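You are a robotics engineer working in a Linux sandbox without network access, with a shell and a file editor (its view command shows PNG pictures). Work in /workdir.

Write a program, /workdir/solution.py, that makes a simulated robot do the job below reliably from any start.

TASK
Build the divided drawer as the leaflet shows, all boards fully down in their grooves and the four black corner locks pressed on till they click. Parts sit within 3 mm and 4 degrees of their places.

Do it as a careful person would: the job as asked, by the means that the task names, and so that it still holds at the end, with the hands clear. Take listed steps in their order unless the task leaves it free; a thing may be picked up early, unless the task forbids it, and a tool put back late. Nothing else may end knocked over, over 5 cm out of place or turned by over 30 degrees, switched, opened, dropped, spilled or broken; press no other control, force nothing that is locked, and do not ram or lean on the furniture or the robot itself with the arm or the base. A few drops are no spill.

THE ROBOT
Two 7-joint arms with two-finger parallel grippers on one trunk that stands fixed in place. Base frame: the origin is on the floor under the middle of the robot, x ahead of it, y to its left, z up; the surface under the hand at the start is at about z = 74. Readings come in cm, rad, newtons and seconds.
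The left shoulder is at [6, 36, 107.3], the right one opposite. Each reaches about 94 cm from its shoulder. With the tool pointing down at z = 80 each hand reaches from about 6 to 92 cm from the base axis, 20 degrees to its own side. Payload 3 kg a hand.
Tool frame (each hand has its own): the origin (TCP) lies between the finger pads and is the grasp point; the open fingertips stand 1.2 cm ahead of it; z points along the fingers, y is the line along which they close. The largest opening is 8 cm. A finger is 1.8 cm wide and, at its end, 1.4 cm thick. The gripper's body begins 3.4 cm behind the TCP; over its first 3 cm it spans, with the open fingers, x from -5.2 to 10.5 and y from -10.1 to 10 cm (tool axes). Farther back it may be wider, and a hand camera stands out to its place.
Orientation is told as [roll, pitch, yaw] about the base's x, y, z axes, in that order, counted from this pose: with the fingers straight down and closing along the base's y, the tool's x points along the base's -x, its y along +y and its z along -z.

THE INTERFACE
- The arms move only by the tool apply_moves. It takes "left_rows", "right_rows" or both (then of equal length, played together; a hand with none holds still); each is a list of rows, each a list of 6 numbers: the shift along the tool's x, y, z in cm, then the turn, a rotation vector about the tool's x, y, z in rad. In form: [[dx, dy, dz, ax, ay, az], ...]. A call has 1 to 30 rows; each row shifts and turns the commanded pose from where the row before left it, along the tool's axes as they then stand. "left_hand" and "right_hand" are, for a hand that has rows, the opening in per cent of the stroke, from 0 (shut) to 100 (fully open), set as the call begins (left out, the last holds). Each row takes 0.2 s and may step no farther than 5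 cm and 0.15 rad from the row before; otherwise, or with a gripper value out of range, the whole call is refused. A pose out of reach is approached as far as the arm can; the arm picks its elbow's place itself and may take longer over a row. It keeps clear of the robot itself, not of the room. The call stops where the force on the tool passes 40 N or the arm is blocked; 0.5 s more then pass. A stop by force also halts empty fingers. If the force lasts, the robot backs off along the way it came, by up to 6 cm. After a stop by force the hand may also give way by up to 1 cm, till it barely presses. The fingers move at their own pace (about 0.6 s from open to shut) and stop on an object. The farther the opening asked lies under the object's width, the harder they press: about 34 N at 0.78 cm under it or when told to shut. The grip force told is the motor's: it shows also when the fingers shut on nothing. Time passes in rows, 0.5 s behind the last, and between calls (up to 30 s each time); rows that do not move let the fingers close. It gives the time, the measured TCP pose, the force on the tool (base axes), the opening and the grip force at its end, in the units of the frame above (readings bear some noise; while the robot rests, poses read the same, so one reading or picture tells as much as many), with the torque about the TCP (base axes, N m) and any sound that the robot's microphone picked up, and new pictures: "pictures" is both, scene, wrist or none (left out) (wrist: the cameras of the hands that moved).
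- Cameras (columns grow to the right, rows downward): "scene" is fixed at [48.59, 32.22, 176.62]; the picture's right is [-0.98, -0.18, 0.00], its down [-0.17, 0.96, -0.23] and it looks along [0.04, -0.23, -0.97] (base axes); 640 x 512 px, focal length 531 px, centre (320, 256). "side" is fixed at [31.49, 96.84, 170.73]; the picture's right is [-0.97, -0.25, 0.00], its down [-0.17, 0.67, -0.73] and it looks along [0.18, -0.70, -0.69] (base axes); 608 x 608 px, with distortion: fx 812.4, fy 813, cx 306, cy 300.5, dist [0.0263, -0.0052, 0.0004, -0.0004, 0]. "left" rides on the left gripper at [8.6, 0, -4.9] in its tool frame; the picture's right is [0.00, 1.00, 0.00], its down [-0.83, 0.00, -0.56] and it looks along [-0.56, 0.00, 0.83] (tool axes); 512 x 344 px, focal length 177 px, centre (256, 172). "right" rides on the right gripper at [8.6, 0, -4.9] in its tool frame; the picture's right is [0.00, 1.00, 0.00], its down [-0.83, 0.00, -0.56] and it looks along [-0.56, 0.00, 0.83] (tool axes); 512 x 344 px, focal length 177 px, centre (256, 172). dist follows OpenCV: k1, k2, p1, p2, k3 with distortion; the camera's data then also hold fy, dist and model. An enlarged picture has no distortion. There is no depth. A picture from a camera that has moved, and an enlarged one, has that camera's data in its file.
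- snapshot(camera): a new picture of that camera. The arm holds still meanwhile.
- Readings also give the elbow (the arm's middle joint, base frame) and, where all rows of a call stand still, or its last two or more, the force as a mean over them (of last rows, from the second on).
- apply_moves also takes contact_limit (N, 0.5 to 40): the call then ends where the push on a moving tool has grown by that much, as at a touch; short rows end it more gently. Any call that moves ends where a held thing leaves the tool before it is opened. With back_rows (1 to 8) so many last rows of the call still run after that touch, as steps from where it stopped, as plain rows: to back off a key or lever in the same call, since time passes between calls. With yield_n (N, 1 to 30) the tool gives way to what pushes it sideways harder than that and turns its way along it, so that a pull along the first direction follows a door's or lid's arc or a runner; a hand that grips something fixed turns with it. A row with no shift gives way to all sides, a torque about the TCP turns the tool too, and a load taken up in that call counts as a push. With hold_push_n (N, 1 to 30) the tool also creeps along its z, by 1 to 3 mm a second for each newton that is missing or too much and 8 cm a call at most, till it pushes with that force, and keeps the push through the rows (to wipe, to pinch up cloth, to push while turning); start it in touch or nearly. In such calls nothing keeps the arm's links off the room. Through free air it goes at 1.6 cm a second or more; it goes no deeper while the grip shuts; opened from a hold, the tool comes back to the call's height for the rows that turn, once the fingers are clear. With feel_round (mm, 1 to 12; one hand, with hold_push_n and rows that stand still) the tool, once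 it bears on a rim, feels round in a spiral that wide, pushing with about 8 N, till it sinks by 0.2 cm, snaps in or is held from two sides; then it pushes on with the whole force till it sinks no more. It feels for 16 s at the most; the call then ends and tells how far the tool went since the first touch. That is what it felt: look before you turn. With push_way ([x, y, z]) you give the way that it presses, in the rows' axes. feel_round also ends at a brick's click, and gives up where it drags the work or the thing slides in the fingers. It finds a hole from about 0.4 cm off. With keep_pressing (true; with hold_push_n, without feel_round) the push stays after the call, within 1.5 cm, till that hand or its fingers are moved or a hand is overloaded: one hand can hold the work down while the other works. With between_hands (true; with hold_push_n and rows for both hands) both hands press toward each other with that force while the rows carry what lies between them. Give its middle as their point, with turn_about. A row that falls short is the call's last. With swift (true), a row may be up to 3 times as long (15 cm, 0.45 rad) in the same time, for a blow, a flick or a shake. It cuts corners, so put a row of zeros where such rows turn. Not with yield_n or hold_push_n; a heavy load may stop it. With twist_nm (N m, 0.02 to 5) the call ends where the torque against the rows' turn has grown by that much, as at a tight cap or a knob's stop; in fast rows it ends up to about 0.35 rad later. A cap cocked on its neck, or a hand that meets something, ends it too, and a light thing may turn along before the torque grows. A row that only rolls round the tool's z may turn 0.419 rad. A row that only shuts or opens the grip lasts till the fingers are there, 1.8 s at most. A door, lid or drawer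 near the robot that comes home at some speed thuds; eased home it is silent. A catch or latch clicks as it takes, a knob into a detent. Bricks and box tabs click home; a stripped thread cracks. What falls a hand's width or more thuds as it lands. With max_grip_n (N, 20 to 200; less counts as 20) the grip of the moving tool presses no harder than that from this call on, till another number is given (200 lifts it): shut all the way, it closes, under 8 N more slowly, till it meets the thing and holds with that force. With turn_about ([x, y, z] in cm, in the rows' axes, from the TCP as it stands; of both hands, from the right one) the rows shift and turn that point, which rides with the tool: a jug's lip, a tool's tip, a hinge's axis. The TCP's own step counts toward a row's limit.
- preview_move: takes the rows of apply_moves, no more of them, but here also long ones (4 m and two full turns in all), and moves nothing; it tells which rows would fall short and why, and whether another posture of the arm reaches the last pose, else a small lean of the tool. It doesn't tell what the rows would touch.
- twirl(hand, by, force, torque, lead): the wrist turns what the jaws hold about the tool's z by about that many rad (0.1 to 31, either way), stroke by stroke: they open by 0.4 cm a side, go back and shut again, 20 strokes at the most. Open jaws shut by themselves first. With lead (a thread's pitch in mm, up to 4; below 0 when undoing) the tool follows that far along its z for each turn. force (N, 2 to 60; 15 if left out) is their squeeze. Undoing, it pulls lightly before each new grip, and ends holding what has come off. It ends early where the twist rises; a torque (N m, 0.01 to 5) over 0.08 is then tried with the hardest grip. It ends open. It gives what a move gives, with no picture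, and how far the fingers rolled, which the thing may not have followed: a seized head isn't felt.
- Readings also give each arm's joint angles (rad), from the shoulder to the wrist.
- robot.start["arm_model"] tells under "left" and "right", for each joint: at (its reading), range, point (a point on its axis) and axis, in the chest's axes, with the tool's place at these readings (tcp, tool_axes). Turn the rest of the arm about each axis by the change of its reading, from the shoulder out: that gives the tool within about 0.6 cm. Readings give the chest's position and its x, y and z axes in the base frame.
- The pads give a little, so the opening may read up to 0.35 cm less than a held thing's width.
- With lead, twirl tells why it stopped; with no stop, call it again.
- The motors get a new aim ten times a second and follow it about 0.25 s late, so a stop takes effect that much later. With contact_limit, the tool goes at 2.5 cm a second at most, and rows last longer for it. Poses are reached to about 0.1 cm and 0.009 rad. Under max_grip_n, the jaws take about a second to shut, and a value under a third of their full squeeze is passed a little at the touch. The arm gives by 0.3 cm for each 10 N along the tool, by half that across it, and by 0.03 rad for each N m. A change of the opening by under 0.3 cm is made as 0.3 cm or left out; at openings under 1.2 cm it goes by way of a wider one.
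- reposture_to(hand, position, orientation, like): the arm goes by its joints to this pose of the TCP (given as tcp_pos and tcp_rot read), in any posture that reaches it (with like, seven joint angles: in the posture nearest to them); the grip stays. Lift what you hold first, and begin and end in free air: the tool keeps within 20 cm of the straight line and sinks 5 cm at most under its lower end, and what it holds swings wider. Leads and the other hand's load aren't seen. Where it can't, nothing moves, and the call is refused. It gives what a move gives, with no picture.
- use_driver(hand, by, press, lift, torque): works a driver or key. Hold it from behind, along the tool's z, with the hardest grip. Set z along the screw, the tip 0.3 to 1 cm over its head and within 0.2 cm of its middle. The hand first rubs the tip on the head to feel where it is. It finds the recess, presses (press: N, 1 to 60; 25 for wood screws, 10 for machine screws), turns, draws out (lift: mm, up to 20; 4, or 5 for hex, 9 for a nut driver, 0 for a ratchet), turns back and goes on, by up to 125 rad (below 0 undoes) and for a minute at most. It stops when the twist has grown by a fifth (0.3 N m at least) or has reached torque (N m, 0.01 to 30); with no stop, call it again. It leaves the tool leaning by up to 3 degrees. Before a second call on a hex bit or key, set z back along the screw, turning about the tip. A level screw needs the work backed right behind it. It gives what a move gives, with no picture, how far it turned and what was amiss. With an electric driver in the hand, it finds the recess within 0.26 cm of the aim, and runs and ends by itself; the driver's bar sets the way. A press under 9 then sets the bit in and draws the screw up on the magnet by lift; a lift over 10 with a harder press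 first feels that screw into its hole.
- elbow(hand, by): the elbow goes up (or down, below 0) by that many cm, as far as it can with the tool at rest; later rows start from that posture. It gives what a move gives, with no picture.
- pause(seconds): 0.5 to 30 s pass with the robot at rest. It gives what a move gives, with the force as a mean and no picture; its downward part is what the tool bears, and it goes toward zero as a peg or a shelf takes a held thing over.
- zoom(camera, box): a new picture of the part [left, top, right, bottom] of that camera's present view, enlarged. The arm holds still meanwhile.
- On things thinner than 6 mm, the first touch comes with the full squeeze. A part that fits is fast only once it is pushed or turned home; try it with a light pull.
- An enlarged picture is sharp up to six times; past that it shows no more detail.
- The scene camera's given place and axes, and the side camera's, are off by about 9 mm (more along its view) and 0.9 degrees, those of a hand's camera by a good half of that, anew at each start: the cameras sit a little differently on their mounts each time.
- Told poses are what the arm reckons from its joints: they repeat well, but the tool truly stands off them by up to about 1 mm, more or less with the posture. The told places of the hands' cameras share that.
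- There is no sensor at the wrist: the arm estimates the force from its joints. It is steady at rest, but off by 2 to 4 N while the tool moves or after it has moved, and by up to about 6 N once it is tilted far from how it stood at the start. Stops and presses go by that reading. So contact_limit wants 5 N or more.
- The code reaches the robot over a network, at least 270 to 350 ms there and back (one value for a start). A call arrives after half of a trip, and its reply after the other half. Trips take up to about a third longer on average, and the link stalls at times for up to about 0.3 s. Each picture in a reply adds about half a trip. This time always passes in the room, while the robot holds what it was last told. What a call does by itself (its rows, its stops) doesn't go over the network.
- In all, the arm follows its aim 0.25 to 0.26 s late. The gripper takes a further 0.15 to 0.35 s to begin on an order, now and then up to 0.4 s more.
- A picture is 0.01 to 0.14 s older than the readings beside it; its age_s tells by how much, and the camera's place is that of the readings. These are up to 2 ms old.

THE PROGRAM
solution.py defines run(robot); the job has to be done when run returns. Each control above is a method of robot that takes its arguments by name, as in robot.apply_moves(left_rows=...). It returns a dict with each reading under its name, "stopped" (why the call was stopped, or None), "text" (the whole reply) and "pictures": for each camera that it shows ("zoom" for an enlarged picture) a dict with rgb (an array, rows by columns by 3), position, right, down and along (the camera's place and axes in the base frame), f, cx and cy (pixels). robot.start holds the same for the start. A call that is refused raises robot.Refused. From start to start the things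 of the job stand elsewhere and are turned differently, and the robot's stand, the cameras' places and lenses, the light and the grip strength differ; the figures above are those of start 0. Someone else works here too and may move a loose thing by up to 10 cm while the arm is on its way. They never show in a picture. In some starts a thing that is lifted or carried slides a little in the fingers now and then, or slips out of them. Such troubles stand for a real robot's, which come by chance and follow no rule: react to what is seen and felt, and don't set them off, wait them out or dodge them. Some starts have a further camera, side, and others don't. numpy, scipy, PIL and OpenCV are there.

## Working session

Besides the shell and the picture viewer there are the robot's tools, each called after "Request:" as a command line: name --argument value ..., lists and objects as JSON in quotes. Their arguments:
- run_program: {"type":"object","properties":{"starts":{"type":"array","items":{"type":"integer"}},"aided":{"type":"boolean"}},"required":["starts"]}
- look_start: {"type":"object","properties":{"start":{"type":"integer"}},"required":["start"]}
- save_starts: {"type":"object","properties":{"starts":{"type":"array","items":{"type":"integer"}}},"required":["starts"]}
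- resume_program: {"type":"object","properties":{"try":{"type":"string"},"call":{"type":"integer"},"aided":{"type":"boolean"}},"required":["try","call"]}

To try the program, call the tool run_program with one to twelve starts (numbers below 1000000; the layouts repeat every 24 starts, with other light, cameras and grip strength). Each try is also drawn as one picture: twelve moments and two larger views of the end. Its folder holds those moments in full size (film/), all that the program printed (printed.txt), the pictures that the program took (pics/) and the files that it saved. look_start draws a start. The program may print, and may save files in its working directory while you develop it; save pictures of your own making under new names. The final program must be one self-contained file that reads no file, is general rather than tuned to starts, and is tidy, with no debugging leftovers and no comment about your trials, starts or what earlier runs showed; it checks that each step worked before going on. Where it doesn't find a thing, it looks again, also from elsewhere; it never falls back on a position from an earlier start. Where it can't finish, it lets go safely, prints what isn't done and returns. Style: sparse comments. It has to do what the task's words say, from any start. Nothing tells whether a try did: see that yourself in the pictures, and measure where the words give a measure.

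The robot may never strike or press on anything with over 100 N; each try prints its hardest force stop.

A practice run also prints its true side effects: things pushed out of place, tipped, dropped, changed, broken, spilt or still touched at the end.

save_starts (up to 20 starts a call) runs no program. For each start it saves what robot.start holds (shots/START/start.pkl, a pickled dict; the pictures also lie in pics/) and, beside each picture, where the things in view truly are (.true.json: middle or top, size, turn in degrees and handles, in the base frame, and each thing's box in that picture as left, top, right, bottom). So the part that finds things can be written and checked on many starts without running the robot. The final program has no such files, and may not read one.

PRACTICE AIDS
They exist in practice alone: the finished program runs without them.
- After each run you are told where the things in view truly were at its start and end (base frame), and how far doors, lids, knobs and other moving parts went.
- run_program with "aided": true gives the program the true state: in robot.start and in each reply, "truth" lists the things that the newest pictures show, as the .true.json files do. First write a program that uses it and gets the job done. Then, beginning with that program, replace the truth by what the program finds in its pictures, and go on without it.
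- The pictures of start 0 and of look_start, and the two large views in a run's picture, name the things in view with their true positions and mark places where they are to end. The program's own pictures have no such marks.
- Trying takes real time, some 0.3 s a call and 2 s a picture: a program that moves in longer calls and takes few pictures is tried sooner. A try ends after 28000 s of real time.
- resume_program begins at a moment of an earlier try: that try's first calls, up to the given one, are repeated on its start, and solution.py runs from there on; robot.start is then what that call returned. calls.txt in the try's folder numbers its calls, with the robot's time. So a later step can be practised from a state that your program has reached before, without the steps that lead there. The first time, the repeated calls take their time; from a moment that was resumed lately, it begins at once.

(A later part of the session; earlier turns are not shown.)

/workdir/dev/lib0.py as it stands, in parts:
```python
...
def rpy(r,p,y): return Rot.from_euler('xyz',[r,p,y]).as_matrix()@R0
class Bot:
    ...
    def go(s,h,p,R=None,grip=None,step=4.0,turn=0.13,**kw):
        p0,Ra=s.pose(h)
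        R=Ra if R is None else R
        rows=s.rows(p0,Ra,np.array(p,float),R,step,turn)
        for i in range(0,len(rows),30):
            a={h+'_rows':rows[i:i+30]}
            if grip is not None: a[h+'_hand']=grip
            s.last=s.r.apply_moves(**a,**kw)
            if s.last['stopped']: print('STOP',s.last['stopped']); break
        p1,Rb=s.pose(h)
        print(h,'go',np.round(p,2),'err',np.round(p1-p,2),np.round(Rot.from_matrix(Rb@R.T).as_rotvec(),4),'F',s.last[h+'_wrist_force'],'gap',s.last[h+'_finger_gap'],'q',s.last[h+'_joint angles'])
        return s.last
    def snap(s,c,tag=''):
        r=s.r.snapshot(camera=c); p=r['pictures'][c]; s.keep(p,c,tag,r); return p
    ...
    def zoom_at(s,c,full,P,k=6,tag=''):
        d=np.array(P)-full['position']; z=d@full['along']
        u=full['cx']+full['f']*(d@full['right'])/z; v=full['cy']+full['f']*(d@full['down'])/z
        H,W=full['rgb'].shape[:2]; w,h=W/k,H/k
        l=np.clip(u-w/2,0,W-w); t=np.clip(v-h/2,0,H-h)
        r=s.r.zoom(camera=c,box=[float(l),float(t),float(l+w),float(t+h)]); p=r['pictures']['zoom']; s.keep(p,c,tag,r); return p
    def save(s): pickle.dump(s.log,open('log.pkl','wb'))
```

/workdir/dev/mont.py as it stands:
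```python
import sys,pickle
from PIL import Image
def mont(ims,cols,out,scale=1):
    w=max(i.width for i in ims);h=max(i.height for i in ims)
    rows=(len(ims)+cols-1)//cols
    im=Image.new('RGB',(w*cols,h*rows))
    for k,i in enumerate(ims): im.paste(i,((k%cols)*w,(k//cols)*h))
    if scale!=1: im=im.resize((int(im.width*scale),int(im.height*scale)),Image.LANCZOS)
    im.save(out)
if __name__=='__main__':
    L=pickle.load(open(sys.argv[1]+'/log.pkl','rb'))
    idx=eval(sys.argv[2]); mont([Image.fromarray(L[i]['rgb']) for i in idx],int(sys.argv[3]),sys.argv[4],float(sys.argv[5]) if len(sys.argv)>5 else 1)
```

View /workdir/pics/a.png

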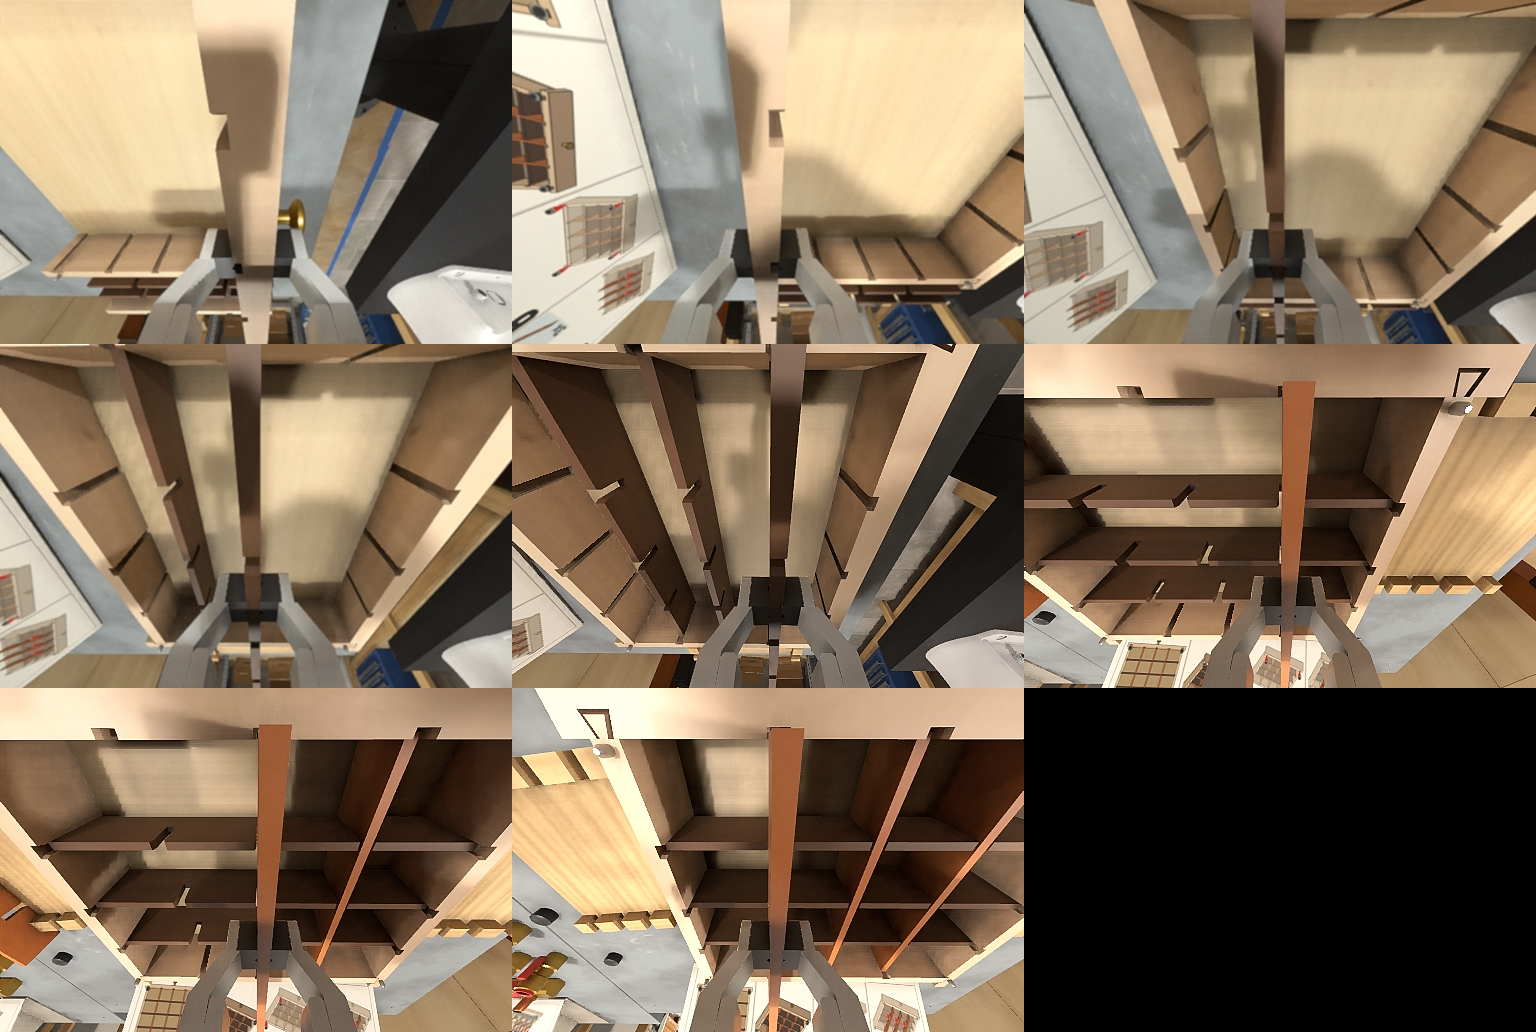

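```bash
cd /workdir; sed -n 19,30p runs/006_start0/printed.txt | cut -c1-420; cat > dev/e4.py <<'E'
def run(robot):
    b=Bot(robot)
    def st(tag,r):
        print(tag,r['t'],r['left_tcp_pos'],r['left_tcp_rot'],r['left_wrist_force'],r['left_finger_gap'])
    st('s',robot.start)
    for i in range(2):
        r=robot.apply_moves(left_rows=[[2,3,1,0.05,0,0.1]]*4); st('m',r)
        for k in range(3): st(' p',robot.pause(seconds=0.5))
        r=robot.apply_moves(left_rows=[[0,0,0,0,0,0]]); st('z',r)
        R=Rot.from_rotvec([0.05,0,0.1]); d=R.inv().apply([-2,-3,-1]).tolist()
        r=robot.apply_moves(left_rows=[d+[-0.05,0,-0.1]]*4+[[0]*6]*2); st('back',r)
        for k in range(2): st(' p',robot.pause(seconds=0.5))
    for k in range(6):
        st('small',robot.apply_moves(left_rows=[[0.02,0.0,0,0,0,0.001]]+[[0]*6]*2))
    print(robot.preview_move(left_rows=[[-30,0,10,0,0,0],[-20,0,10,0,0,0]]))
    print(robot.preview_move(left_rows=[[-10,0,10,0,0,0],[0,0,0,0,0,3.1]])['text'])
    print(robot.preview_move(left_rows=[[-10,0,10,0,0,0],[0,0,0,0,0,-3.1]])['text'])
    b.last=robot.pause(seconds=.5)
    b.go('left',[40,45,110],rpy(0,0,0))
    # lock
    h='right'
    b.go(h,[35.9,-21.5,85],rpy(0,0,0),grip=50); f=b.snap(h); b.zoom_at(h,f,[35.9,-21.5,75],6)
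    b.go(h,[35.9,-21.5,77],rpy(0,0,0));b.go(h,[35.9,-21.5,75.4],contact_limit=8)
    b.last=robot.apply_moves(right_rows=[[0]*6]*4,right_hand=0); print(b.last['text'])
    f=b.snap(h); b.zoom_at(h,f,[35.9,-21.5,75],3)
    b.go(h,[35.9,-21.5,86]);f=b.snap(h); b.zoom_at(h,f,[35.9,-21.5,85.6],3)
    b.go(h,[45,-8,105],rpy(1.2,0,0))
    b.go('left',[45,12,103],rpy(0,-0.97,-np.pi/2))
    f=b.snap('left'); b.zoom_at('left',f,[45,-8,105],6)
    b.go('left',[40,45,110],rpy(0,0,0))
    S=np.array([52.5-10.8,3.6-13.8,80.2])
    b.go(h,S+[0,0,10],rpy(0,0,0))
    b.go(h,S+[0,0,3]);f=b.snap(h); b.zoom_at(h,f,S+[0,0,1],3)
    b.go(h,S+[0,0,2.4])
    for k in range(8):
        r=b.last=robot.apply_moves(right_rows=[[0,0,.25,0,0,0],[0]*6],contact_limit=30)
        print(r['right_tcp_pos'],r['right_wrist_force'],r['stopped'],[l for l in r['text'].split('\n') if not l.startswith(('left','right','chest','t:'))])
    f=b.snap(h); b.zoom_at(h,f,S+[0,0,1],3)
    print([t for t in b.log[-1]['truth'] if 'lock' in t['name'] or 'base' in t['name']])
    b.save()
E
cat dev/lib0.py dev/e4.py | sed "s/,'q',s.last\[h+'_joint angles'\])/)/" > solution.py
```

```text
left go [40.4  3.6 79.7] err [-0.05 -0.05  0.03] [-0.002  -0.      0.0052] F [0.9, -0.2, -2.1] gap 1.79
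     z 0 [-0.1, 0.03, 0.06] []
left go [40.4  3.6 79.3] err [ 0.   -0.06  0.41] [-0.002   0.002   0.0002] F [-2.8, 0.2, 10.4] gap 1.79
     z -0.4 [0.13, 0.11, 0.25] []
   TRUTH [('drawer fr', [39.4, 3.6, 77.1], -90.0, 0), ('drawer ba', [53.3, 3.6, 77.4], -90.0, 0)]
STOP stopped in row 1 (left hand): the force on the tool passed its limit at 40 N (the readings are from after the stop); the commanded pose is now the measured one
left go [40.4   3.54 79.71] err [ 0.02  0.03 -0.01] [-0.002  -0.      0.0002] F [-0.4, 0.3, 0.2] gap 3.08
left go [40.41  3.56 88.7 ] err [-0.01  0.02 -0.01] [-0.002  -0.      0.0002] F [0.4, 0.9, 0.5] gap 1.79
   TRUTH [('drawer fr', [39.5, 3.6, 77.1], -90.0, 0), ('drawer ba', [53.3, 3.6, 77.4], -90.0, 0)]
left go [51.5  30.35 87.4 ] err [0.04 0.02 0.06] [0.004 0.005 0.002] F [1.2, 0.9, 0.1] gap 2.49
left go [51.5  30.35 81.4 ] err [0.01 0.05 0.05] [-0.004 -0.003  0.001] F [0.8, 0.5, -0.3] gap 2.49
left go [51.5  30.35 79.4 ] err [-0.06 -0.09 -0.08] [0.005 0.    0.002] F [0.0, 0.3, 0.6] gap 2.49
```

Request:
run_program --starts '[0]' --aided true

```text
start 0: the program ran to its end; ended at 81 s after 58 calls; force stops 0; side effects: wj lock0 is still touched; picture: runs/007_start0/film.png
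truly, at the start (base frame, cm): drawer front middle [51.5, 36.0, 77.6], turned 180.0 degrees; drawer back middle [51.5, 30.4, 77.2], turned 180.0 degrees; long divider middle [51.5, 26.7, 76.8], turned 0.0 degrees; long divider middle [51.5, 23.3, 76.8], turned 0.0 degrees; long divider middle [51.3, -15.5, 76.8], turned 6.0 degrees; short divider middle [51.7, -19.0, 76.8], turned 6.0 degrees; short divider middle [52.0, -22.5, 76.8], turned 6.0 degrees; short divider middle [52.4, -25.9, 76.8], turned 6.0 degrees; corner lock middle [35.9, -21.5, 74.6], turned 112.0 degrees; corner lock middle [69.2, -13.1, 74.6], turned 16.0 degrees; corner lock middle [60.4, -32.3, 74.6], turned -37.0 degrees; corner lock middle [71.3, -28.9, 74.6], turned -132.0 degrees; wide board holder middle [51.5, 29.2, 74.9], turned -90.0 degrees; narrow board holder middle [51.9, -20.7, 74.9], turned -84.0 degrees; blue valve middle [63.0, -38.5, 76.7], turned -90.0 degrees; drawer base middle [53.3, 3.6, 77.4], turned -90.0 degrees
truly, at the end (base frame, cm): drawer front middle [51.5, 36.0, 77.6], turned 180.0 degrees; drawer back middle [51.5, 30.4, 77.2], turned 180.0 degrees; long divider middle [51.5, 26.7, 76.8], turned 0.0 degrees; long divider middle [51.5, 23.3, 76.8], turned 0.0 degrees; long divider middle [51.3, -15.5, 76.8], turned 6.0 degrees; short divider middle [51.7, -19.0, 76.8], turned 6.0 degrees; short divider middle [52.0, -22.5, 76.8], turned 6.0 degrees; short divider middle [52.4, -25.9, 76.8], turned 6.0 degrees; corner lock middle [41.7, -10.2, 80.9], turned 111.0 degrees; corner lock middle [69.2, -13.1, 74.6], turned 16.0 degrees; corner lock middle [60.4, -32.3, 74.6], turned -37.0 degrees; corner lock middle [71.3, -28.9, 74.6], turned -132.0 degrees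; narrow board holder middle [51.9, -20.7, 74.9], turned -84.0 degrees; drawer base middle [53.2, 3.6, 77.4], turned -90.0 degrees; blue valve middle [63.0, -38.5, 76.7], turned -90.0 degrees; wide board holder middle [51.5, 29.2, 74.9], turned -90.0 degrees
0.0, 0.2]
left_mean force: [0.61, 0.04, 0.18]
left_torque: [-0.12, 0.06, -0.14]
left_finger_gap: 8.01
left_finger_force: 0.1
left_joint angles: [-0.073, -0.658, -0.162, 2.604, -0.11, 1.189, -0.162]
left_elbow: [-6.9, 36.4, 137.3]
right_tcp_pos: [35.92, -21.48, 75.43]
right_tcp_rot: [0.0, 0.0, 0.0]
right_wrist_force: [0.3, 0.1, 1.5]
right_mean force: [0.31, 0.16, 1.66]
right_torque: [0.05, -0.13, 0.11]
right_finger_gap: 2.02
right_finger_force: 34.2
right_joint angles: [0.421, 0.316, -0.024, 2.859, -0.218, -0.035, 0.614]
right_elbow: [22.19, -29.0, 134.81]
right joints allow a turn about the tool's z of: [2.443, -5.061]
chest position: [-0.02, -0.0, 107.29]
chest axes: [[1.0, 0.0, 0.0], [0.0, 1.0, 0.0], [0.0, 0.0, 1.0]]
right go [ 35.9 -21.5  86. ] err [-0.07 -0.04 -0.06] [ 0.     0.002 -0.002] F [1.2, 1.6, -0.1] gap 2.02
right go [ 45  -8 105] err [-0.03  0.04  0.09] [-0.001 -0.002  0.002] F [0.5, -1.6, 0.8] gap 2.02
left go [ 45  12 103] err [0.16 0.   0.07] [0.     0.     0.0058] F [0.3, -0.9, -0.1] gap 8.01
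left go [ 40  45 110] err [0.08 0.07 0.04] [-0.007  0.     0.   ] F [0.5, -0.7, -1.4] gap 8.01
right go [ 41.7 -10.2  90.2] err [ 0.01  0.06 -0.02] [ 0.003  0.002 -0.   ] F [0.6, 0.7, 1.0] gap 2.02
right go [ 41.7 -10.2  83.2] err [ 0.03 -0.05 -0.01] [ 0.002  0.002 -0.002] F [0.0, 1.0, 2.3] gap 2.02
right go [ 41.7 -10.2  82.6] err [ 0.03  0.04 -0.05] [-0.002  0.     0.   ] F [1.7, -0.1, 1.4] gap 2.02
[41.72, -10.17, 82.35] [1.6, 1.4, 1.5] None []
[41.69, -10.15, 82.05] [2.0, 1.6, 1.6] None []
[41.69, -10.15, 81.82] [2.2, 2.2, 1.9] None []
[41.68, -10.15, 81.76] [0.4, 3.2, 4.4] None []
[41.7, -10.15, 81.74] [-2.3, 1.0, 12.7] None []
[41.69, -10.18, 81.63] [-4.6, -0.8, 18.8] None ['heard: snap']
[41.7, -10.18, 81.61] [-6.0, -2.3, 23.0] None []
[41.71, -10.17, 81.55] [-7.2, -3.4, 27.8] None []
[{'name': 'corner lock', 'centre': [41.7, -10.2, 80.9], 'size': [2.2, 2.2, 1.3], 'yaw': 111.0, 'tilt': 0, 'foot_top_z': [80.2, 81.5]}, {'name': 'corner lock', 'centre': [69.2, -13.1, 74.6], 'size': [2.2, 2.2, 1.3], 'yaw': 16.0, 'tilt': 0, 'foot_top_z': [74.0, 75.3]}, {'name': 'corner lock', 'centre': [60.4, -32.3, 74.6], 'size': [2.2, 2.2, 1.3], 'yaw': -37.0, 'tilt': 0, 'foot_top_z': [74.0, 75.3]}, {'name': 'corner lock', 'centre': [71.3, -28.9, 74.6], 'size': [2.2, 2.2, 1.3], 'yaw': -132.0, 'tilt': 0, 'foot_top_z': [74.0, 75.3]}, {'name': 'drawer base', 'centre': [53.2, 3.6, 77.4], 'size': [28.8, 25.7, 6.9], 'yaw': -90.0, 'tilt': 0, 'foot_top_z': [74.0, 80.9]}]
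```

```bash
cd /workdir; sed -n 1,36p runs/007_start0/printed.txt | cut -c1-420;  python3 dev/mont.py runs/007_start0 "[0,1,2,3,5,7,8,9,11]" 3 pics/a.png
```

```text
s 0.0 [45.07, 24.89, 100.53] [0.0, 0.0, 0.0] [0.0, 0.0, 0.0] 8.01
m 1.5 [38.91, 37.5, 95.55] [-0.195, -0.04, -0.4] [0.2, -1.3, -0.3] 8.01
 p 2.9 [38.89, 37.46, 95.59] [-0.195, -0.04, -0.398] [0.1, 0.3, -0.1] 8.01
 p 4.3 [38.9, 37.46, 95.59] [-0.195, -0.04, -0.398] [0.0, 0.2, -0.3] 8.01
 p 5.7 [38.9, 37.46, 95.59] [-0.195, -0.04, -0.398] [0.1, 0.3, -0.1] 8.01
z 6.8 [38.9, 37.46, 95.59] [-0.195, -0.04, -0.398] [0.0, 0.2, -0.4] 8.01
back 8.9 [45.07, 24.88, 100.52] [0.0, -0.002, 0.002] [-0.6, 0.4, -0.6] 8.01
 p 10.3 [45.06, 24.9, 100.52] [-0.002, -0.002, 0.0] [-0.4, 0.5, -0.5] 8.01
 p 11.7 [45.06, 24.9, 100.52] [-0.002, -0.002, 0.0] [-0.5, 0.4, -0.6] 8.01
m 13.5 [38.84, 37.5, 95.63] [-0.197, -0.047, -0.398] [0.6, -0.4, -0.5] 8.01
 p 14.9 [38.89, 37.49, 95.61] [-0.194, -0.042, -0.396] [0.3, -0.3, -0.4] 8.01
 p 16.4 [38.89, 37.49, 95.61] [-0.194, -0.042, -0.396] [0.3, -0.4, -0.4] 8.01
 p 17.8 [38.89, 37.49, 95.61] [-0.194, -0.042, -0.396] [0.4, -0.4, -0.3] 8.01
z 18.9 [38.89, 37.49, 95.61] [-0.194, -0.042, -0.396] [0.5, -0.4, -0.3] 8.01
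back 21.1 [45.0, 24.87, 100.54] [0.0, 0.0, 0.002] [0.9, -0.5, -1.1] 8.01
 p 22.5 [44.99, 24.89, 100.54] [-0.002, 0.0, 0.0] [0.9, -0.6, -1.1] 8.01
 p 23.9 [44.99, 24.89, 100.54] [-0.002, 0.0, 0.0] [0.8, -0.5, -1.1] 8.01
small 25.4 [44.99, 24.89, 100.54] [-0.002, 0.0, 0.0] [0.8, -0.6, -1.1] 8.01
small 26.9 [44.99, 24.89, 100.54] [-0.002, 0.0, 0.0] [0.9, -0.5, -1.1] 8.01
small 28.5 [44.99, 24.89, 100.54] [-0.002, 0.0, 0.0] [0.8, -0.5, -1.0] 8.01
small 30.0 [44.99, 24.89, 100.54] [-0.002, 0.0, 0.0] [0.8, -0.5, -1.2] 8.01
small 31.6 [44.99, 24.89, 100.54] [-0.002, 0.0, -0.008] [1.8, -0.6, -1.2] 8.01
small 33.2 [44.99, 24.89, 100.54] [-0.002, 0.0, -0.008] [1.8, -0.6, -1.3] 8.01
{'stopped': None, 'text': 'left hand would fall short: row 2 (row 2: the arm is stretched; short by 10.1 cm and 0.0 rad; no clear posture reaches the last pose from here)', 'left hand would fall short': 'row 2 (row 2: the arm is stretched; short by 10.1 cm and 0.0 rad; no clear posture reaches the last pose from here)', 'truth': [{'name': 'drawer front', 'centre': [51.5, 36.0, 77.6], 'size': [31.2, 3.7, 6.2], 'yaw': 
every row is in reach
left hand would fall short: row 2 (row 2: joint 2, 7 at its end (1 is at the shoulder); short by 0.1 cm and 0.401 rad; another posture of the arm reaches the last pose)
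left go [ 40  45 110] err [-0.19  0.01 -0.01] [-0.    -0.003 -0.002] F [-0.2, -0.5, 0.1] gap 8.01
right go [ 35.9 -21.5  85. ] err [-0.08 -0.04  0.04] [0. 0. 0.] F [-0.4, 1.1, 2.8] gap 4.0
right go [ 35.9 -21.5  77. ] err [ 0.03  0.02 -0.02] [0. 0. 0.] F [-0.6, 1.1, 1.6] gap 4.0
right go [ 35.9 -21.5  75.4] err [0.01 0.02 0.  ] [0. 0. 0.] F [0.4, 0.2, 1.2] gap 4.0
t: 47.2
left_tcp_pos: [39.85, 44.99, 109.98]
left_tcp_rot: [0.003, -0.002, -0.002]
left_wrist_force: [0.6, 0.0, 0.2]
left_mean force: [0.61, 0.04, 0.18]
left_torque: [-0.12, 0.06, -0.14]
```

View /workdir/pics/a.png

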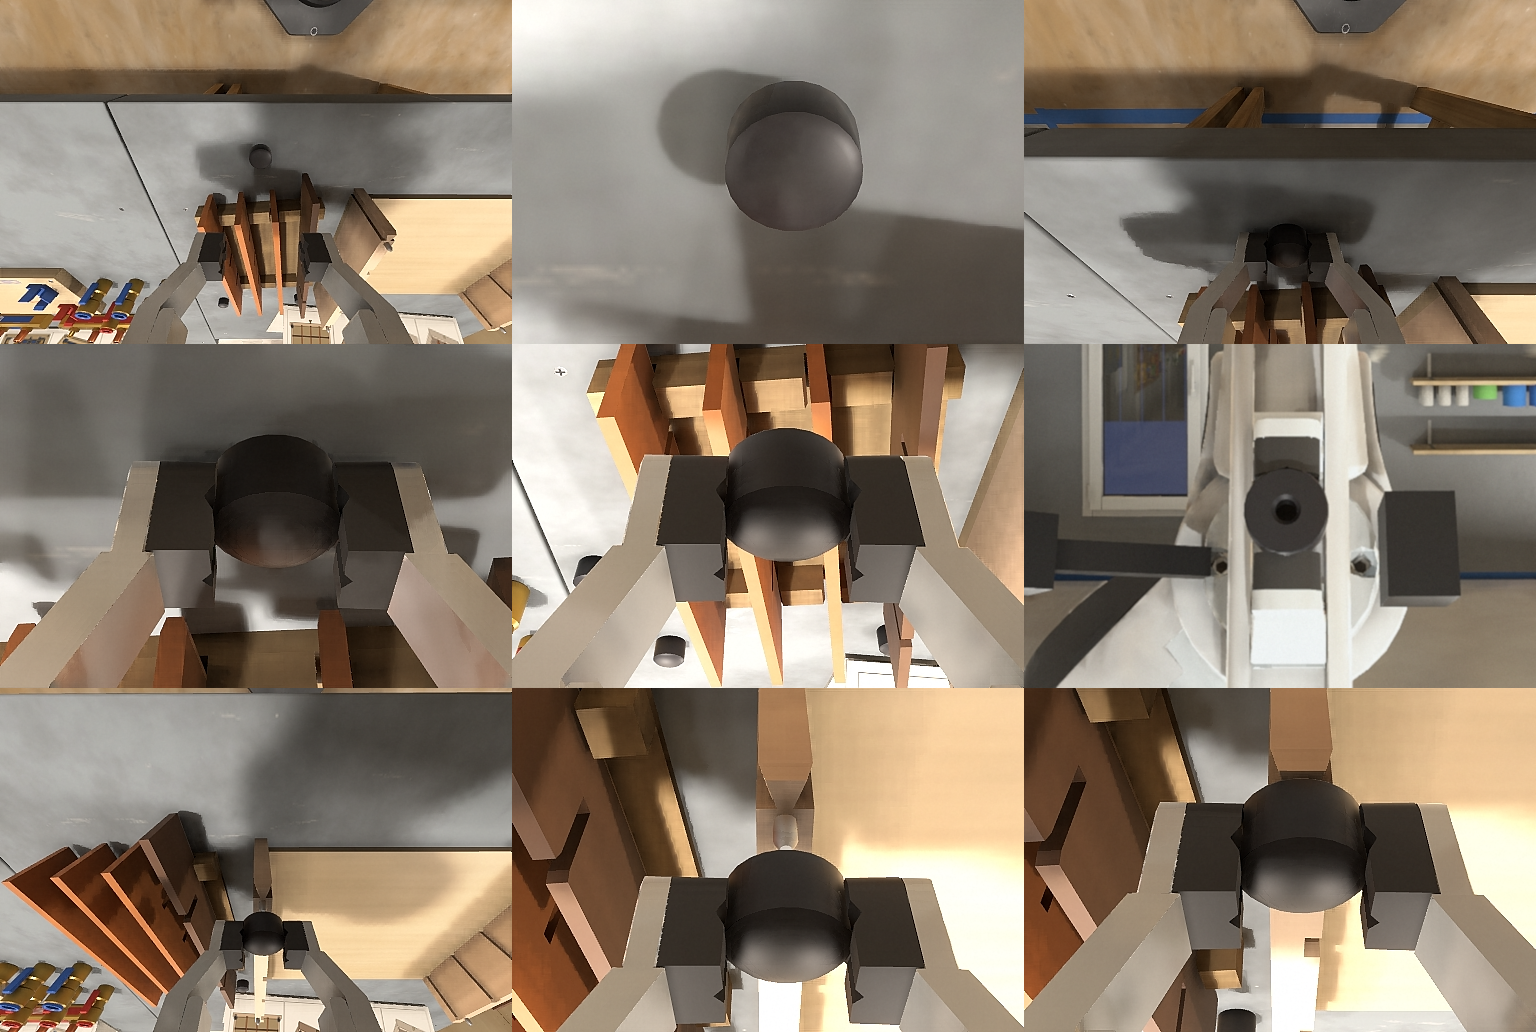

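```bash
cd /workdir; cat > dev/e5.py <<'E'
class Arm:
    def __init__(s,robot,h):
        s.r=robot;s.h=h;s.last=robot.start;s.p,s.R=s.pose()
    def pose(s): return np.array(s.last[s.h+'_tcp_pos']),rpy(*s.last[s.h+'_tcp_rot'])
    def path(s,W,hold=0,step=4,**kw):
        rows=[]
        for p,R in W:
            rows+=Bot.rows(None,s.p,s.R,p,R,step); s.p,s.R=np.array(p,float),R
        rows+=[[0]*6]*hold
        s.last=s.r.apply_moves(**{s.h+'_rows':rows},**kw)
    def err(s,p,R):
        a,b=s.pose(); return np.r_[(a-p)*10,Rot.from_matrix(b@R.T).as_rotvec()*1000]
def run(robot):
    rng=np.random.default_rng(0)
    A=Arm(robot,'left'); res={}
    def rec(k,e): res.setdefault(k,[]).append(e)
    for i in range(10):
        p=np.array([rng.uniform(40,66),rng.uniform(-3,20),95]); R=rpy(0,0,np.pi/2*(i%2))
        A.path([(p+[0,8,3],rpy(0,0,.7))]);A.path([(p+[0,0,3],R),(p,R)]); rec('long',A.err(p,R))
        A.last=robot.pause(seconds=0.5); rec('long+pause',A.err(p,R))
        p=p-[0,0,1]; A.path([(p,R)],hold=2,step=.25); rec('descend',A.err(p,R))
        W=[]
        for k,a in enumerate([1,-.8,.6,-.45,.3,-.2,.1]):
            w=(p+a*np.array([.15,.15,.15]),Rot.from_rotvec(a*np.array([.012,.012,.012])).as_matrix()@R); W+=[w]
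        A.path(W+[(p,R)],hold=2); rec('dither',A.err(p,R))
        p=p-[0,0,1]; A.path([(p,R)],hold=2,step=.25); e=A.err(p,R); rec('descend2',e)
        for k in range(3):
            A.path([(A.p-e[:3]/10*.7,Rot.from_rotvec(-e[3:]/1000*.7).as_matrix()@A.R)],hold=3); e=A.err(p,R); rec('corr%d'%k,e)
        A.path([(A.p-[0,0,1],A.R)],hold=2,step=.25); p=p-[0,0,1]; rec('descend3',A.err(p,R))
    np.set_printoptions(precision=1,suppress=True,linewidth=150)
    for k,v in res.items():
        v=np.array(v); print(k,'rms',np.sqrt((v**2).mean(0)).round(2).tolist(),'max',abs(v).max(0))
    print(np.array(res['long+pause'])); print(np.array(res['dither']))
    b=Bot(robot); b.last=A.last
    for c,yaw,off in(([51.5,23.25],0,3.3),):
        h='left';R=rpy(0,0,yaw);g=np.array([c[0]-off,c[1],78.6])
        b.go(h,g+[0,0,12],R,grip=24);b.go(h,g+[0,0,2]);b.go(h,g,contact_limit=8);b.last=robot.apply_moves(left_rows=[[0]*6]*4,left_hand=0)
        b.go(h,g+[0,0,9]);b.go(h,[42,12,107.5])
        b.go('right',[45,-12,105],rpy(0,-0.97,np.pi/2)); f=b.snap('right')
        for dx in(-12,0,12): b.zoom_at('right',f,[45+dx,12,105.5],6)
        b.go(h,[40,40,107.5])
    h='right';y=np.radians(6);R=rpy(0,0,y);g=np.array([52.4-2.8,-25.9-.29,78.6])
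    b.go(h,g+[0,0,22],R,grip=24);b.go(h,g+[0,0,2]);b.go(h,g,contact_limit=8);b.last=robot.apply_moves(right_rows=[[0]*6]*4,right_hand=0)
    b.go(h,g+[0,0,9]);b.go(h,[45,-22,100],rpy(0,0,0))
    f=b.snap('side')
    for dx in(-9,0,9): b.zoom_at('side',f,[47.8+dx,-22,98],6)
    b.save()
E
cat dev/lib0.py dev/e5.py | sed "s/,'q',s.last\[h+'_joint angles'\])/)/" > solution.py
```

```text
(no output)
```

Request:
run_program --starts '[0]'

```text
start 0: the program ran to its end; ended at 253 s after 122 calls; force stops 0; side effects: wj cross1 is still touched; wj lane2 is still touched; picture: runs/008_start0/film.png
truly, at the start (base frame, cm): drawer front middle [51.5, 36.0, 77.6], turned 180.0 degrees; drawer back middle [51.5, 30.4, 77.2], turned 180.0 degrees; long divider middle [51.5, 26.7, 76.8], turned 0.0 degrees; long divider middle [51.5, 23.3, 76.8], turned 0.0 degrees; long divider middle [51.3, -15.5, 76.8], turned 6.0 degrees; short divider middle [51.7, -19.0, 76.8], turned 6.0 degrees; short divider middle [52.0, -22.5, 76.8], turned 6.0 degrees; short divider middle [52.4, -25.9, 76.8], turned 6.0 degrees; corner lock middle [35.9, -21.5, 74.6], turned 112.0 degrees; corner lock middle [69.2, -13.1, 74.6], turned 16.0 degrees; corner lock middle [60.4, -32.3, 74.6], turned -37.0 degrees; corner lock middle [71.3, -28.9, 74.6], turned -132.0 degrees; wide board holder middle [51.5, 29.2, 74.9], turned -90.0 degrees; narrow board holder middle [51.9, -20.7, 74.9], turned -84.0 degrees; blue valve middle [63.0, -38.5, 76.7], turned -90.0 degrees; drawer base middle [53.3, 3.6, 77.4], turned -90.0 degrees
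truly, at the end (base frame, cm): drawer front middle [51.5, 36.0, 77.6], turned 180.0 degrees; drawer back middle [51.5, 30.4, 77.2], turned 180.0 degrees; long divider middle [51.5, 26.7, 76.8], turned 0.0 degrees; long divider middle [43.3, 39.8, 105.7], turned 0.0 degrees; long divider middle [51.3, -15.5, 76.8], turned 6.0 degrees; short divider middle [51.7, -19.0, 76.8], turned 6.0 degrees; short divider middle [52.0, -22.5, 76.8], turned 6.0 degrees; short divider middle [47.8, -22.0, 98.2], turned 0.0 degrees; corner lock middle [35.9, -21.5, 74.6], turned 112.0 degrees; corner lock middle [69.2, -13.1, 74.6], turned 16.0 degrees; corner lock middle [60.4, -32.3, 74.6], turned -37.0 degrees; corner lock middle [71.3, -28.9, 74.6], turned -132.0 degrees; narrow board holder middle [51.9, -20.7, 74.9], turned -84.0 degrees; blue valve middle [63.0, -38.5, 76.7], turned -90.0 degrees; drawer base middle [53.3, 3.6, 77.4], turned -90.0 degrees; wide board holder middle [51.5, 29.2, 74.9], turned -90.0 degrees
3, 19.49, 5.41, 7.82, 537.69] max [ 177.8   77.6   46.8    9.1   14.6 1320. ]
descend2 rms [82.81, 29.52, 19.41, 5.41, 7.8, 537.69] max [ 177.5   77.6   46.8    9.1   14.6 1320. ]
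corr0 rms [39.74, 29.69, 9.63, 3.85, 7.4, 210.98] max [ 78.7  64.9  27.    8.9  20.6 439.8]
corr1 rms [10.54, 29.01, 7.72, 5.69, 5.72, 131.74] max [ 24.6  57.6  23.9  13.3  11.9 385.8]
corr2 rms [12.25, 17.81, 2.55, 4.75, 4.41, 55.31] max [ 26.5  36.2   7.2  13.3  11.9 130.9]
descend3 rms [12.29, 17.26, 2.35, 2.95, 2.32, 53.23] max [ 26.4  33.7   7.3   7.    4.  122. ]
[[  -0.3    0.4    0.8    0.     2.     0. ]
 [  -0.3    0.5    0.4    2.    -2.     0.2]
 [  -0.2   -0.     1.3    3.    -2.     2. ]
 [  -1.2   -0.1    0.7    3.    -5.    -1.8]
 [  -1.2   -0.1    0.9   -5.    -2.    -0. ]
 [  -1.3   44.9   31.5    0.     0.  -490.8]
 [ -26.2   17.7  -13.9   -2.9   -5.  1318. ]
 [-124.6  -15.2   15.8   -9.6   14.1  591.1]
 [-177.7  -10.4   15.2   -1.2   14.5  594. ]
 [-144.   -77.1   46.6   -5.2   13.3  455.2]]
[[  -0.1    0.2    0.4    0.    -2.     0. ]
 [  -0.4    0.2    0.5   -2.    -2.     0.2]
 [  -0.9    0.3    0.6    2.    -2.     0. ]
 [  -1.     0.2    0.8    1.    -3.     1.2]
 [  -0.9    0.     1.    -3.     0.     0. ]
 [  -2.6   44.7   30.4   -9.1   -7.1 -496.8]
 [ -26.3   17.1  -14.3   -3.9   -0.3 1320. ]
 [-124.4  -15.4   15.7   -5.5   11.1  586.2]
 [-177.8  -10.6   15.2   -8.6   14.3  591. ]
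 [-144.2  -77.6   46.8   -8.6   14.6  457.2]]
left go [48.2 23.2 90.6] err [ 0.   0.1 -0. ] [-0.  0. -0.] F [0.5, -0.3, 1.0] gap 1.88
left go [48.2 23.2 80.6] err [0.1 0.  0. ] [ 0. -0.  0.] F [-0.5, 0.4, -0.2] gap 1.88
left go [48.2 23.2 78.6] err [-0.1 -0.1  0. ] [ 0. -0. -0.] F [1.5, 0.1, 1.0] gap 1.88
left go [48.2 23.2 87.6] err [-0.  0. -0.] [0. 0. 0.] F [1.2, -0.8, -0.6] gap 0.53
left go [ 42.   12.  107.5] err [ 0.1 -0.   0. ] [0. 0. 0.] F [-0.1, 0.2, -1.3] gap 0.53
right go [ 45 -12 105] err [-0.  -0.   0.1] [ 0. -0. -0.] F [2.3, 2.0, 0.9] gap 8.01
left go [ 40.   40.  107.5] err [-0.  -0.2  0. ] [ 0. -0. -0.] F [0.1, -0.1, -1.6] gap 0.53
right go [ 49.6 -26.2 100.6] err [-0.  0. -0.] [ 0.  0. -0.] F [0.0, 3.2, 0.5] gap 1.88
right go [ 49.6 -26.2  80.6] err [-0.  -0.   0.1] [0. 0. 0.] F [0.0, 1.9, 1.1] gap 1.88
right go [ 49.6 -26.2  78.6] err [-0.  0. -0.] [ 0. -0. -0.] F [0.6, 2.2, 1.2] gap 1.88
right go [ 49.6 -26.2  87.6] err [0. 0. 0.] [-0.  0.  0.] F [-0.7, 2.2, -0.3] gap 0.53
right go [ 45 -22 100] err [ 0.   0.  -0.1] [-0.  0.  0.] F [0.4, 2.2, 0.1] gap 0.53
```

```bash
cd /workdir; python3 dev/mont.py runs/008_start0 "[1,2,3,5,6,7]" 3 pics/a.png; python3 - <<'E'
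s=open('dev/e5.py').read()
s=s[:s.index("    b=Bot(robot); b.last=A.last")]
s=s.replace("    A=Arm(robot,'left'); res={}","    b=Bot(robot); b.go('right',[30,-50,110]); A=Arm(robot,'left'); res={}")
s=s.replace("        s.last=s.r.apply_moves(**{s.h+'_rows':rows},**kw)","        s.last=s.r.apply_moves(**{s.h+'_rows':rows},**kw)\n        x=[l for l in s.last['text'].split('\\n') if not l.startswith(('left_','right_','chest','t:','left joints'))]\n        if x: print(x,s.last['stopped'])")
s=s.replace("print(np.array(res['long+pause'])); print(np.array(res['dither']))","print(np.array(res['corr2']))")
open('dev/e5.py','w').write(s)
E
cat dev/lib0.py dev/e5.py > solution.py
```

```text
(no output)
```

View /workdir/pics/a.png

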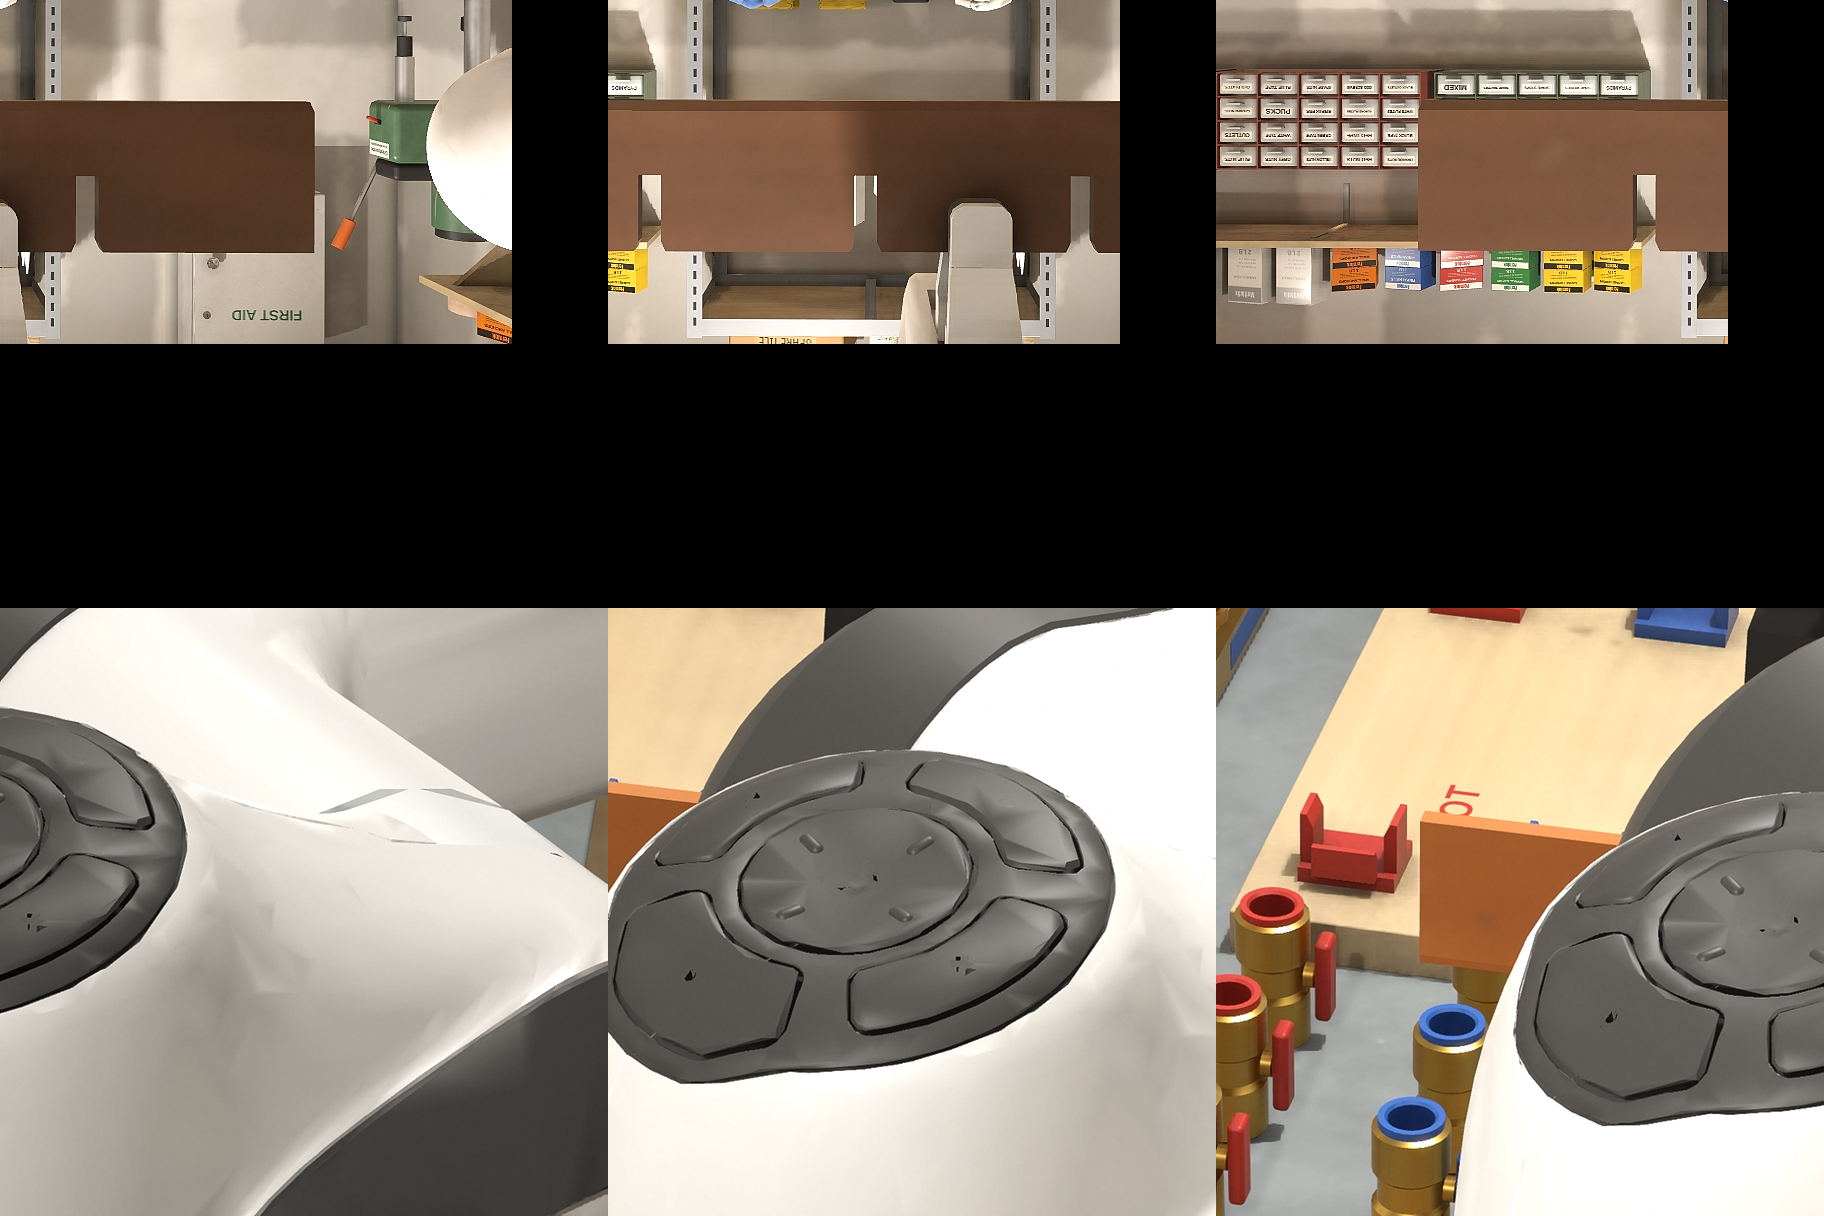

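Request:
run_program --starts '[0]' --aided true

```text
start 0: the program ran to its end; ended at 211 s after 101 calls; force stops 0; side effects: none; picture: runs/009_start0/film.png
truly, at the start (base frame, cm): drawer front middle [51.5, 36.0, 77.6], turned 180.0 degrees; drawer back middle [51.5, 30.4, 77.2], turned 180.0 degrees; long divider middle [51.5, 26.7, 76.8], turned 0.0 degrees; long divider middle [51.5, 23.3, 76.8], turned 0.0 degrees; long divider middle [51.3, -15.5, 76.8], turned 6.0 degrees; short divider middle [51.7, -19.0, 76.8], turned 6.0 degrees; short divider middle [52.0, -22.5, 76.8], turned 6.0 degrees; short divider middle [52.4, -25.9, 76.8], turned 6.0 degrees; corner lock middle [35.9, -21.5, 74.6], turned 112.0 degrees; corner lock middle [69.2, -13.1, 74.6], turned 16.0 degrees; corner lock middle [60.4, -32.3, 74.6], turned -37.0 degrees; corner lock middle [71.3, -28.9, 74.6], turned -132.0 degrees; wide board holder middle [51.5, 29.2, 74.9], turned -90.0 degrees; narrow board holder middle [51.9, -20.7, 74.9], turned -84.0 degrees; blue valve middle [63.0, -38.5, 76.7], turned -90.0 degrees; drawer base middle [53.3, 3.6, 77.4], turned -90.0 degrees
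truly, at the end (base frame, cm): drawer front middle [51.5, 36.0, 77.6], turned 180.0 degrees; drawer back middle [51.5, 30.4, 77.2], turned 180.0 degrees; long divider middle [51.5, 26.7, 76.8], turned 0.0 degrees; long divider middle [51.5, 23.3, 76.8], turned 0.0 degrees; long divider middle [51.3, -15.5, 76.8], turned 6.0 degrees; short divider middle [51.7, -19.0, 76.8], turned 6.0 degrees; short divider middle [52.0, -22.5, 76.8], turned 6.0 degrees; short divider middle [52.4, -25.9, 76.8], turned 6.0 degrees; corner lock middle [35.9, -21.5, 74.6], turned 112.0 degrees; corner lock middle [69.2, -13.1, 74.6], turned 16.0 degrees; corner lock middle [60.4, -32.3, 74.6], turned -37.0 degrees; corner lock middle [71.3, -28.9, 74.6], turned -132.0 degrees; drawer base middle [53.3, 3.6, 77.4], turned -90.0 degrees; wide board holder middle [51.5, 29.2, 74.9], turned -90.0 degrees; narrow board holder middle [51.9, -20.7, 74.9], turned -84.0 degrees; drawer leaflet middle [85.9, 3.1, 87.3], turned -99.0 degrees
right go [ 30 -50 110] err [-0.03  0.01 -0.09] [ 0.002 -0.002  0.   ] F [-0.4, 0.7, 1.2] gap 8.01 q [-0.161, -0.969, -0.302, 2.758, -0.251, 1.337, -0.276]
long rms [0.42, 0.39, 0.95, 2.49, 1.87, 2.62] max [1.  0.7 1.7 4.  3.  5. ]
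long+pause rms [0.44, 0.31, 0.83, 2.65, 1.73, 3.18] max [0.7 0.6 1.5 4.  3.  7. ]
descend rms [0.5, 0.4, 0.84, 2.74, 1.73, 3.18] max [1.1 1.  1.4 4.  3.  7. ]
dither rms [0.45, 0.4, 0.79, 2.51, 2.12, 3.41] max [0.7 1.  1.4 5.  4.  7. ]
descend2 rms [0.36, 0.5, 1.01, 2.51, 2.03, 3.41] max [0.6 1.3 1.9 5.  4.  7. ]
corr0 rms [0.41, 0.37, 0.54, 2.07, 2.32, 2.79] max [0.8 0.8 1.2 4.  5.  4. ]
corr1 rms [0.28, 0.31, 0.36, 2.74, 1.98, 3.07] max [0.5 0.6 0.6 5.  3.  4.8]
corr2 rms [0.3, 0.4, 0.25, 3.45, 3.98, 2.98] max [0.7 0.9 0.5 5.  7.  5.8]
descend3 rms [0.29, 0.34, 0.31, 3.45, 3.98, 2.98] max [0.6 0.6 0.5 5.  7.  5.8]
[[-0.3 -0.1  0.2 -2.   7.   0. ]
 [-0.1  0.2  0.   2.  -3.   2.2]
 [-0.7 -0.2 -0.2 -4.   4.   0. ]
 [ 0.5 -0.2  0.  -4.  -0.   0.2]
 [ 0.2 -0.4 -0.1 -2.   4.   3. ]
 [-0.   0.1  0.5 -5.  -0.   1.2]
 [ 0.2 -0.9  0.4 -5.  -2.   2. ]
 [-0.2 -0.2  0.1  0.   0.   5.2]
 [-0.2  0.5  0.2  0.   4.  -3. ]
 [ 0.1  0.5  0.3 -5.  -7.  -5.8]]
```

```bash
cd /workdir; python3 - <<'E'
import pickle,sys
sys.path.insert(0,'dev')
from mont import mont
from PIL import Image
L=pickle.load(open('runs/008_start0/log.pkl','rb'))
c=lambda i,b: Image.fromarray(L[i]['rgb']).crop(b).resize((480,480),Image.BICUBIC)
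ims=[c(1,(275,80,335,140)),c(3,(175,80,235,140)),c(7,(185,320,245,380))]
L=pickle.load(open('runs/005_start0/log.pkl','rb'))
ims+=[c(12,(250,90,330,170)),c(15,(215,90,295,170)),c(12,(250,190,330,270))]
mont(ims,3,'pics/a.png')
E
```

```text
(no output)
```

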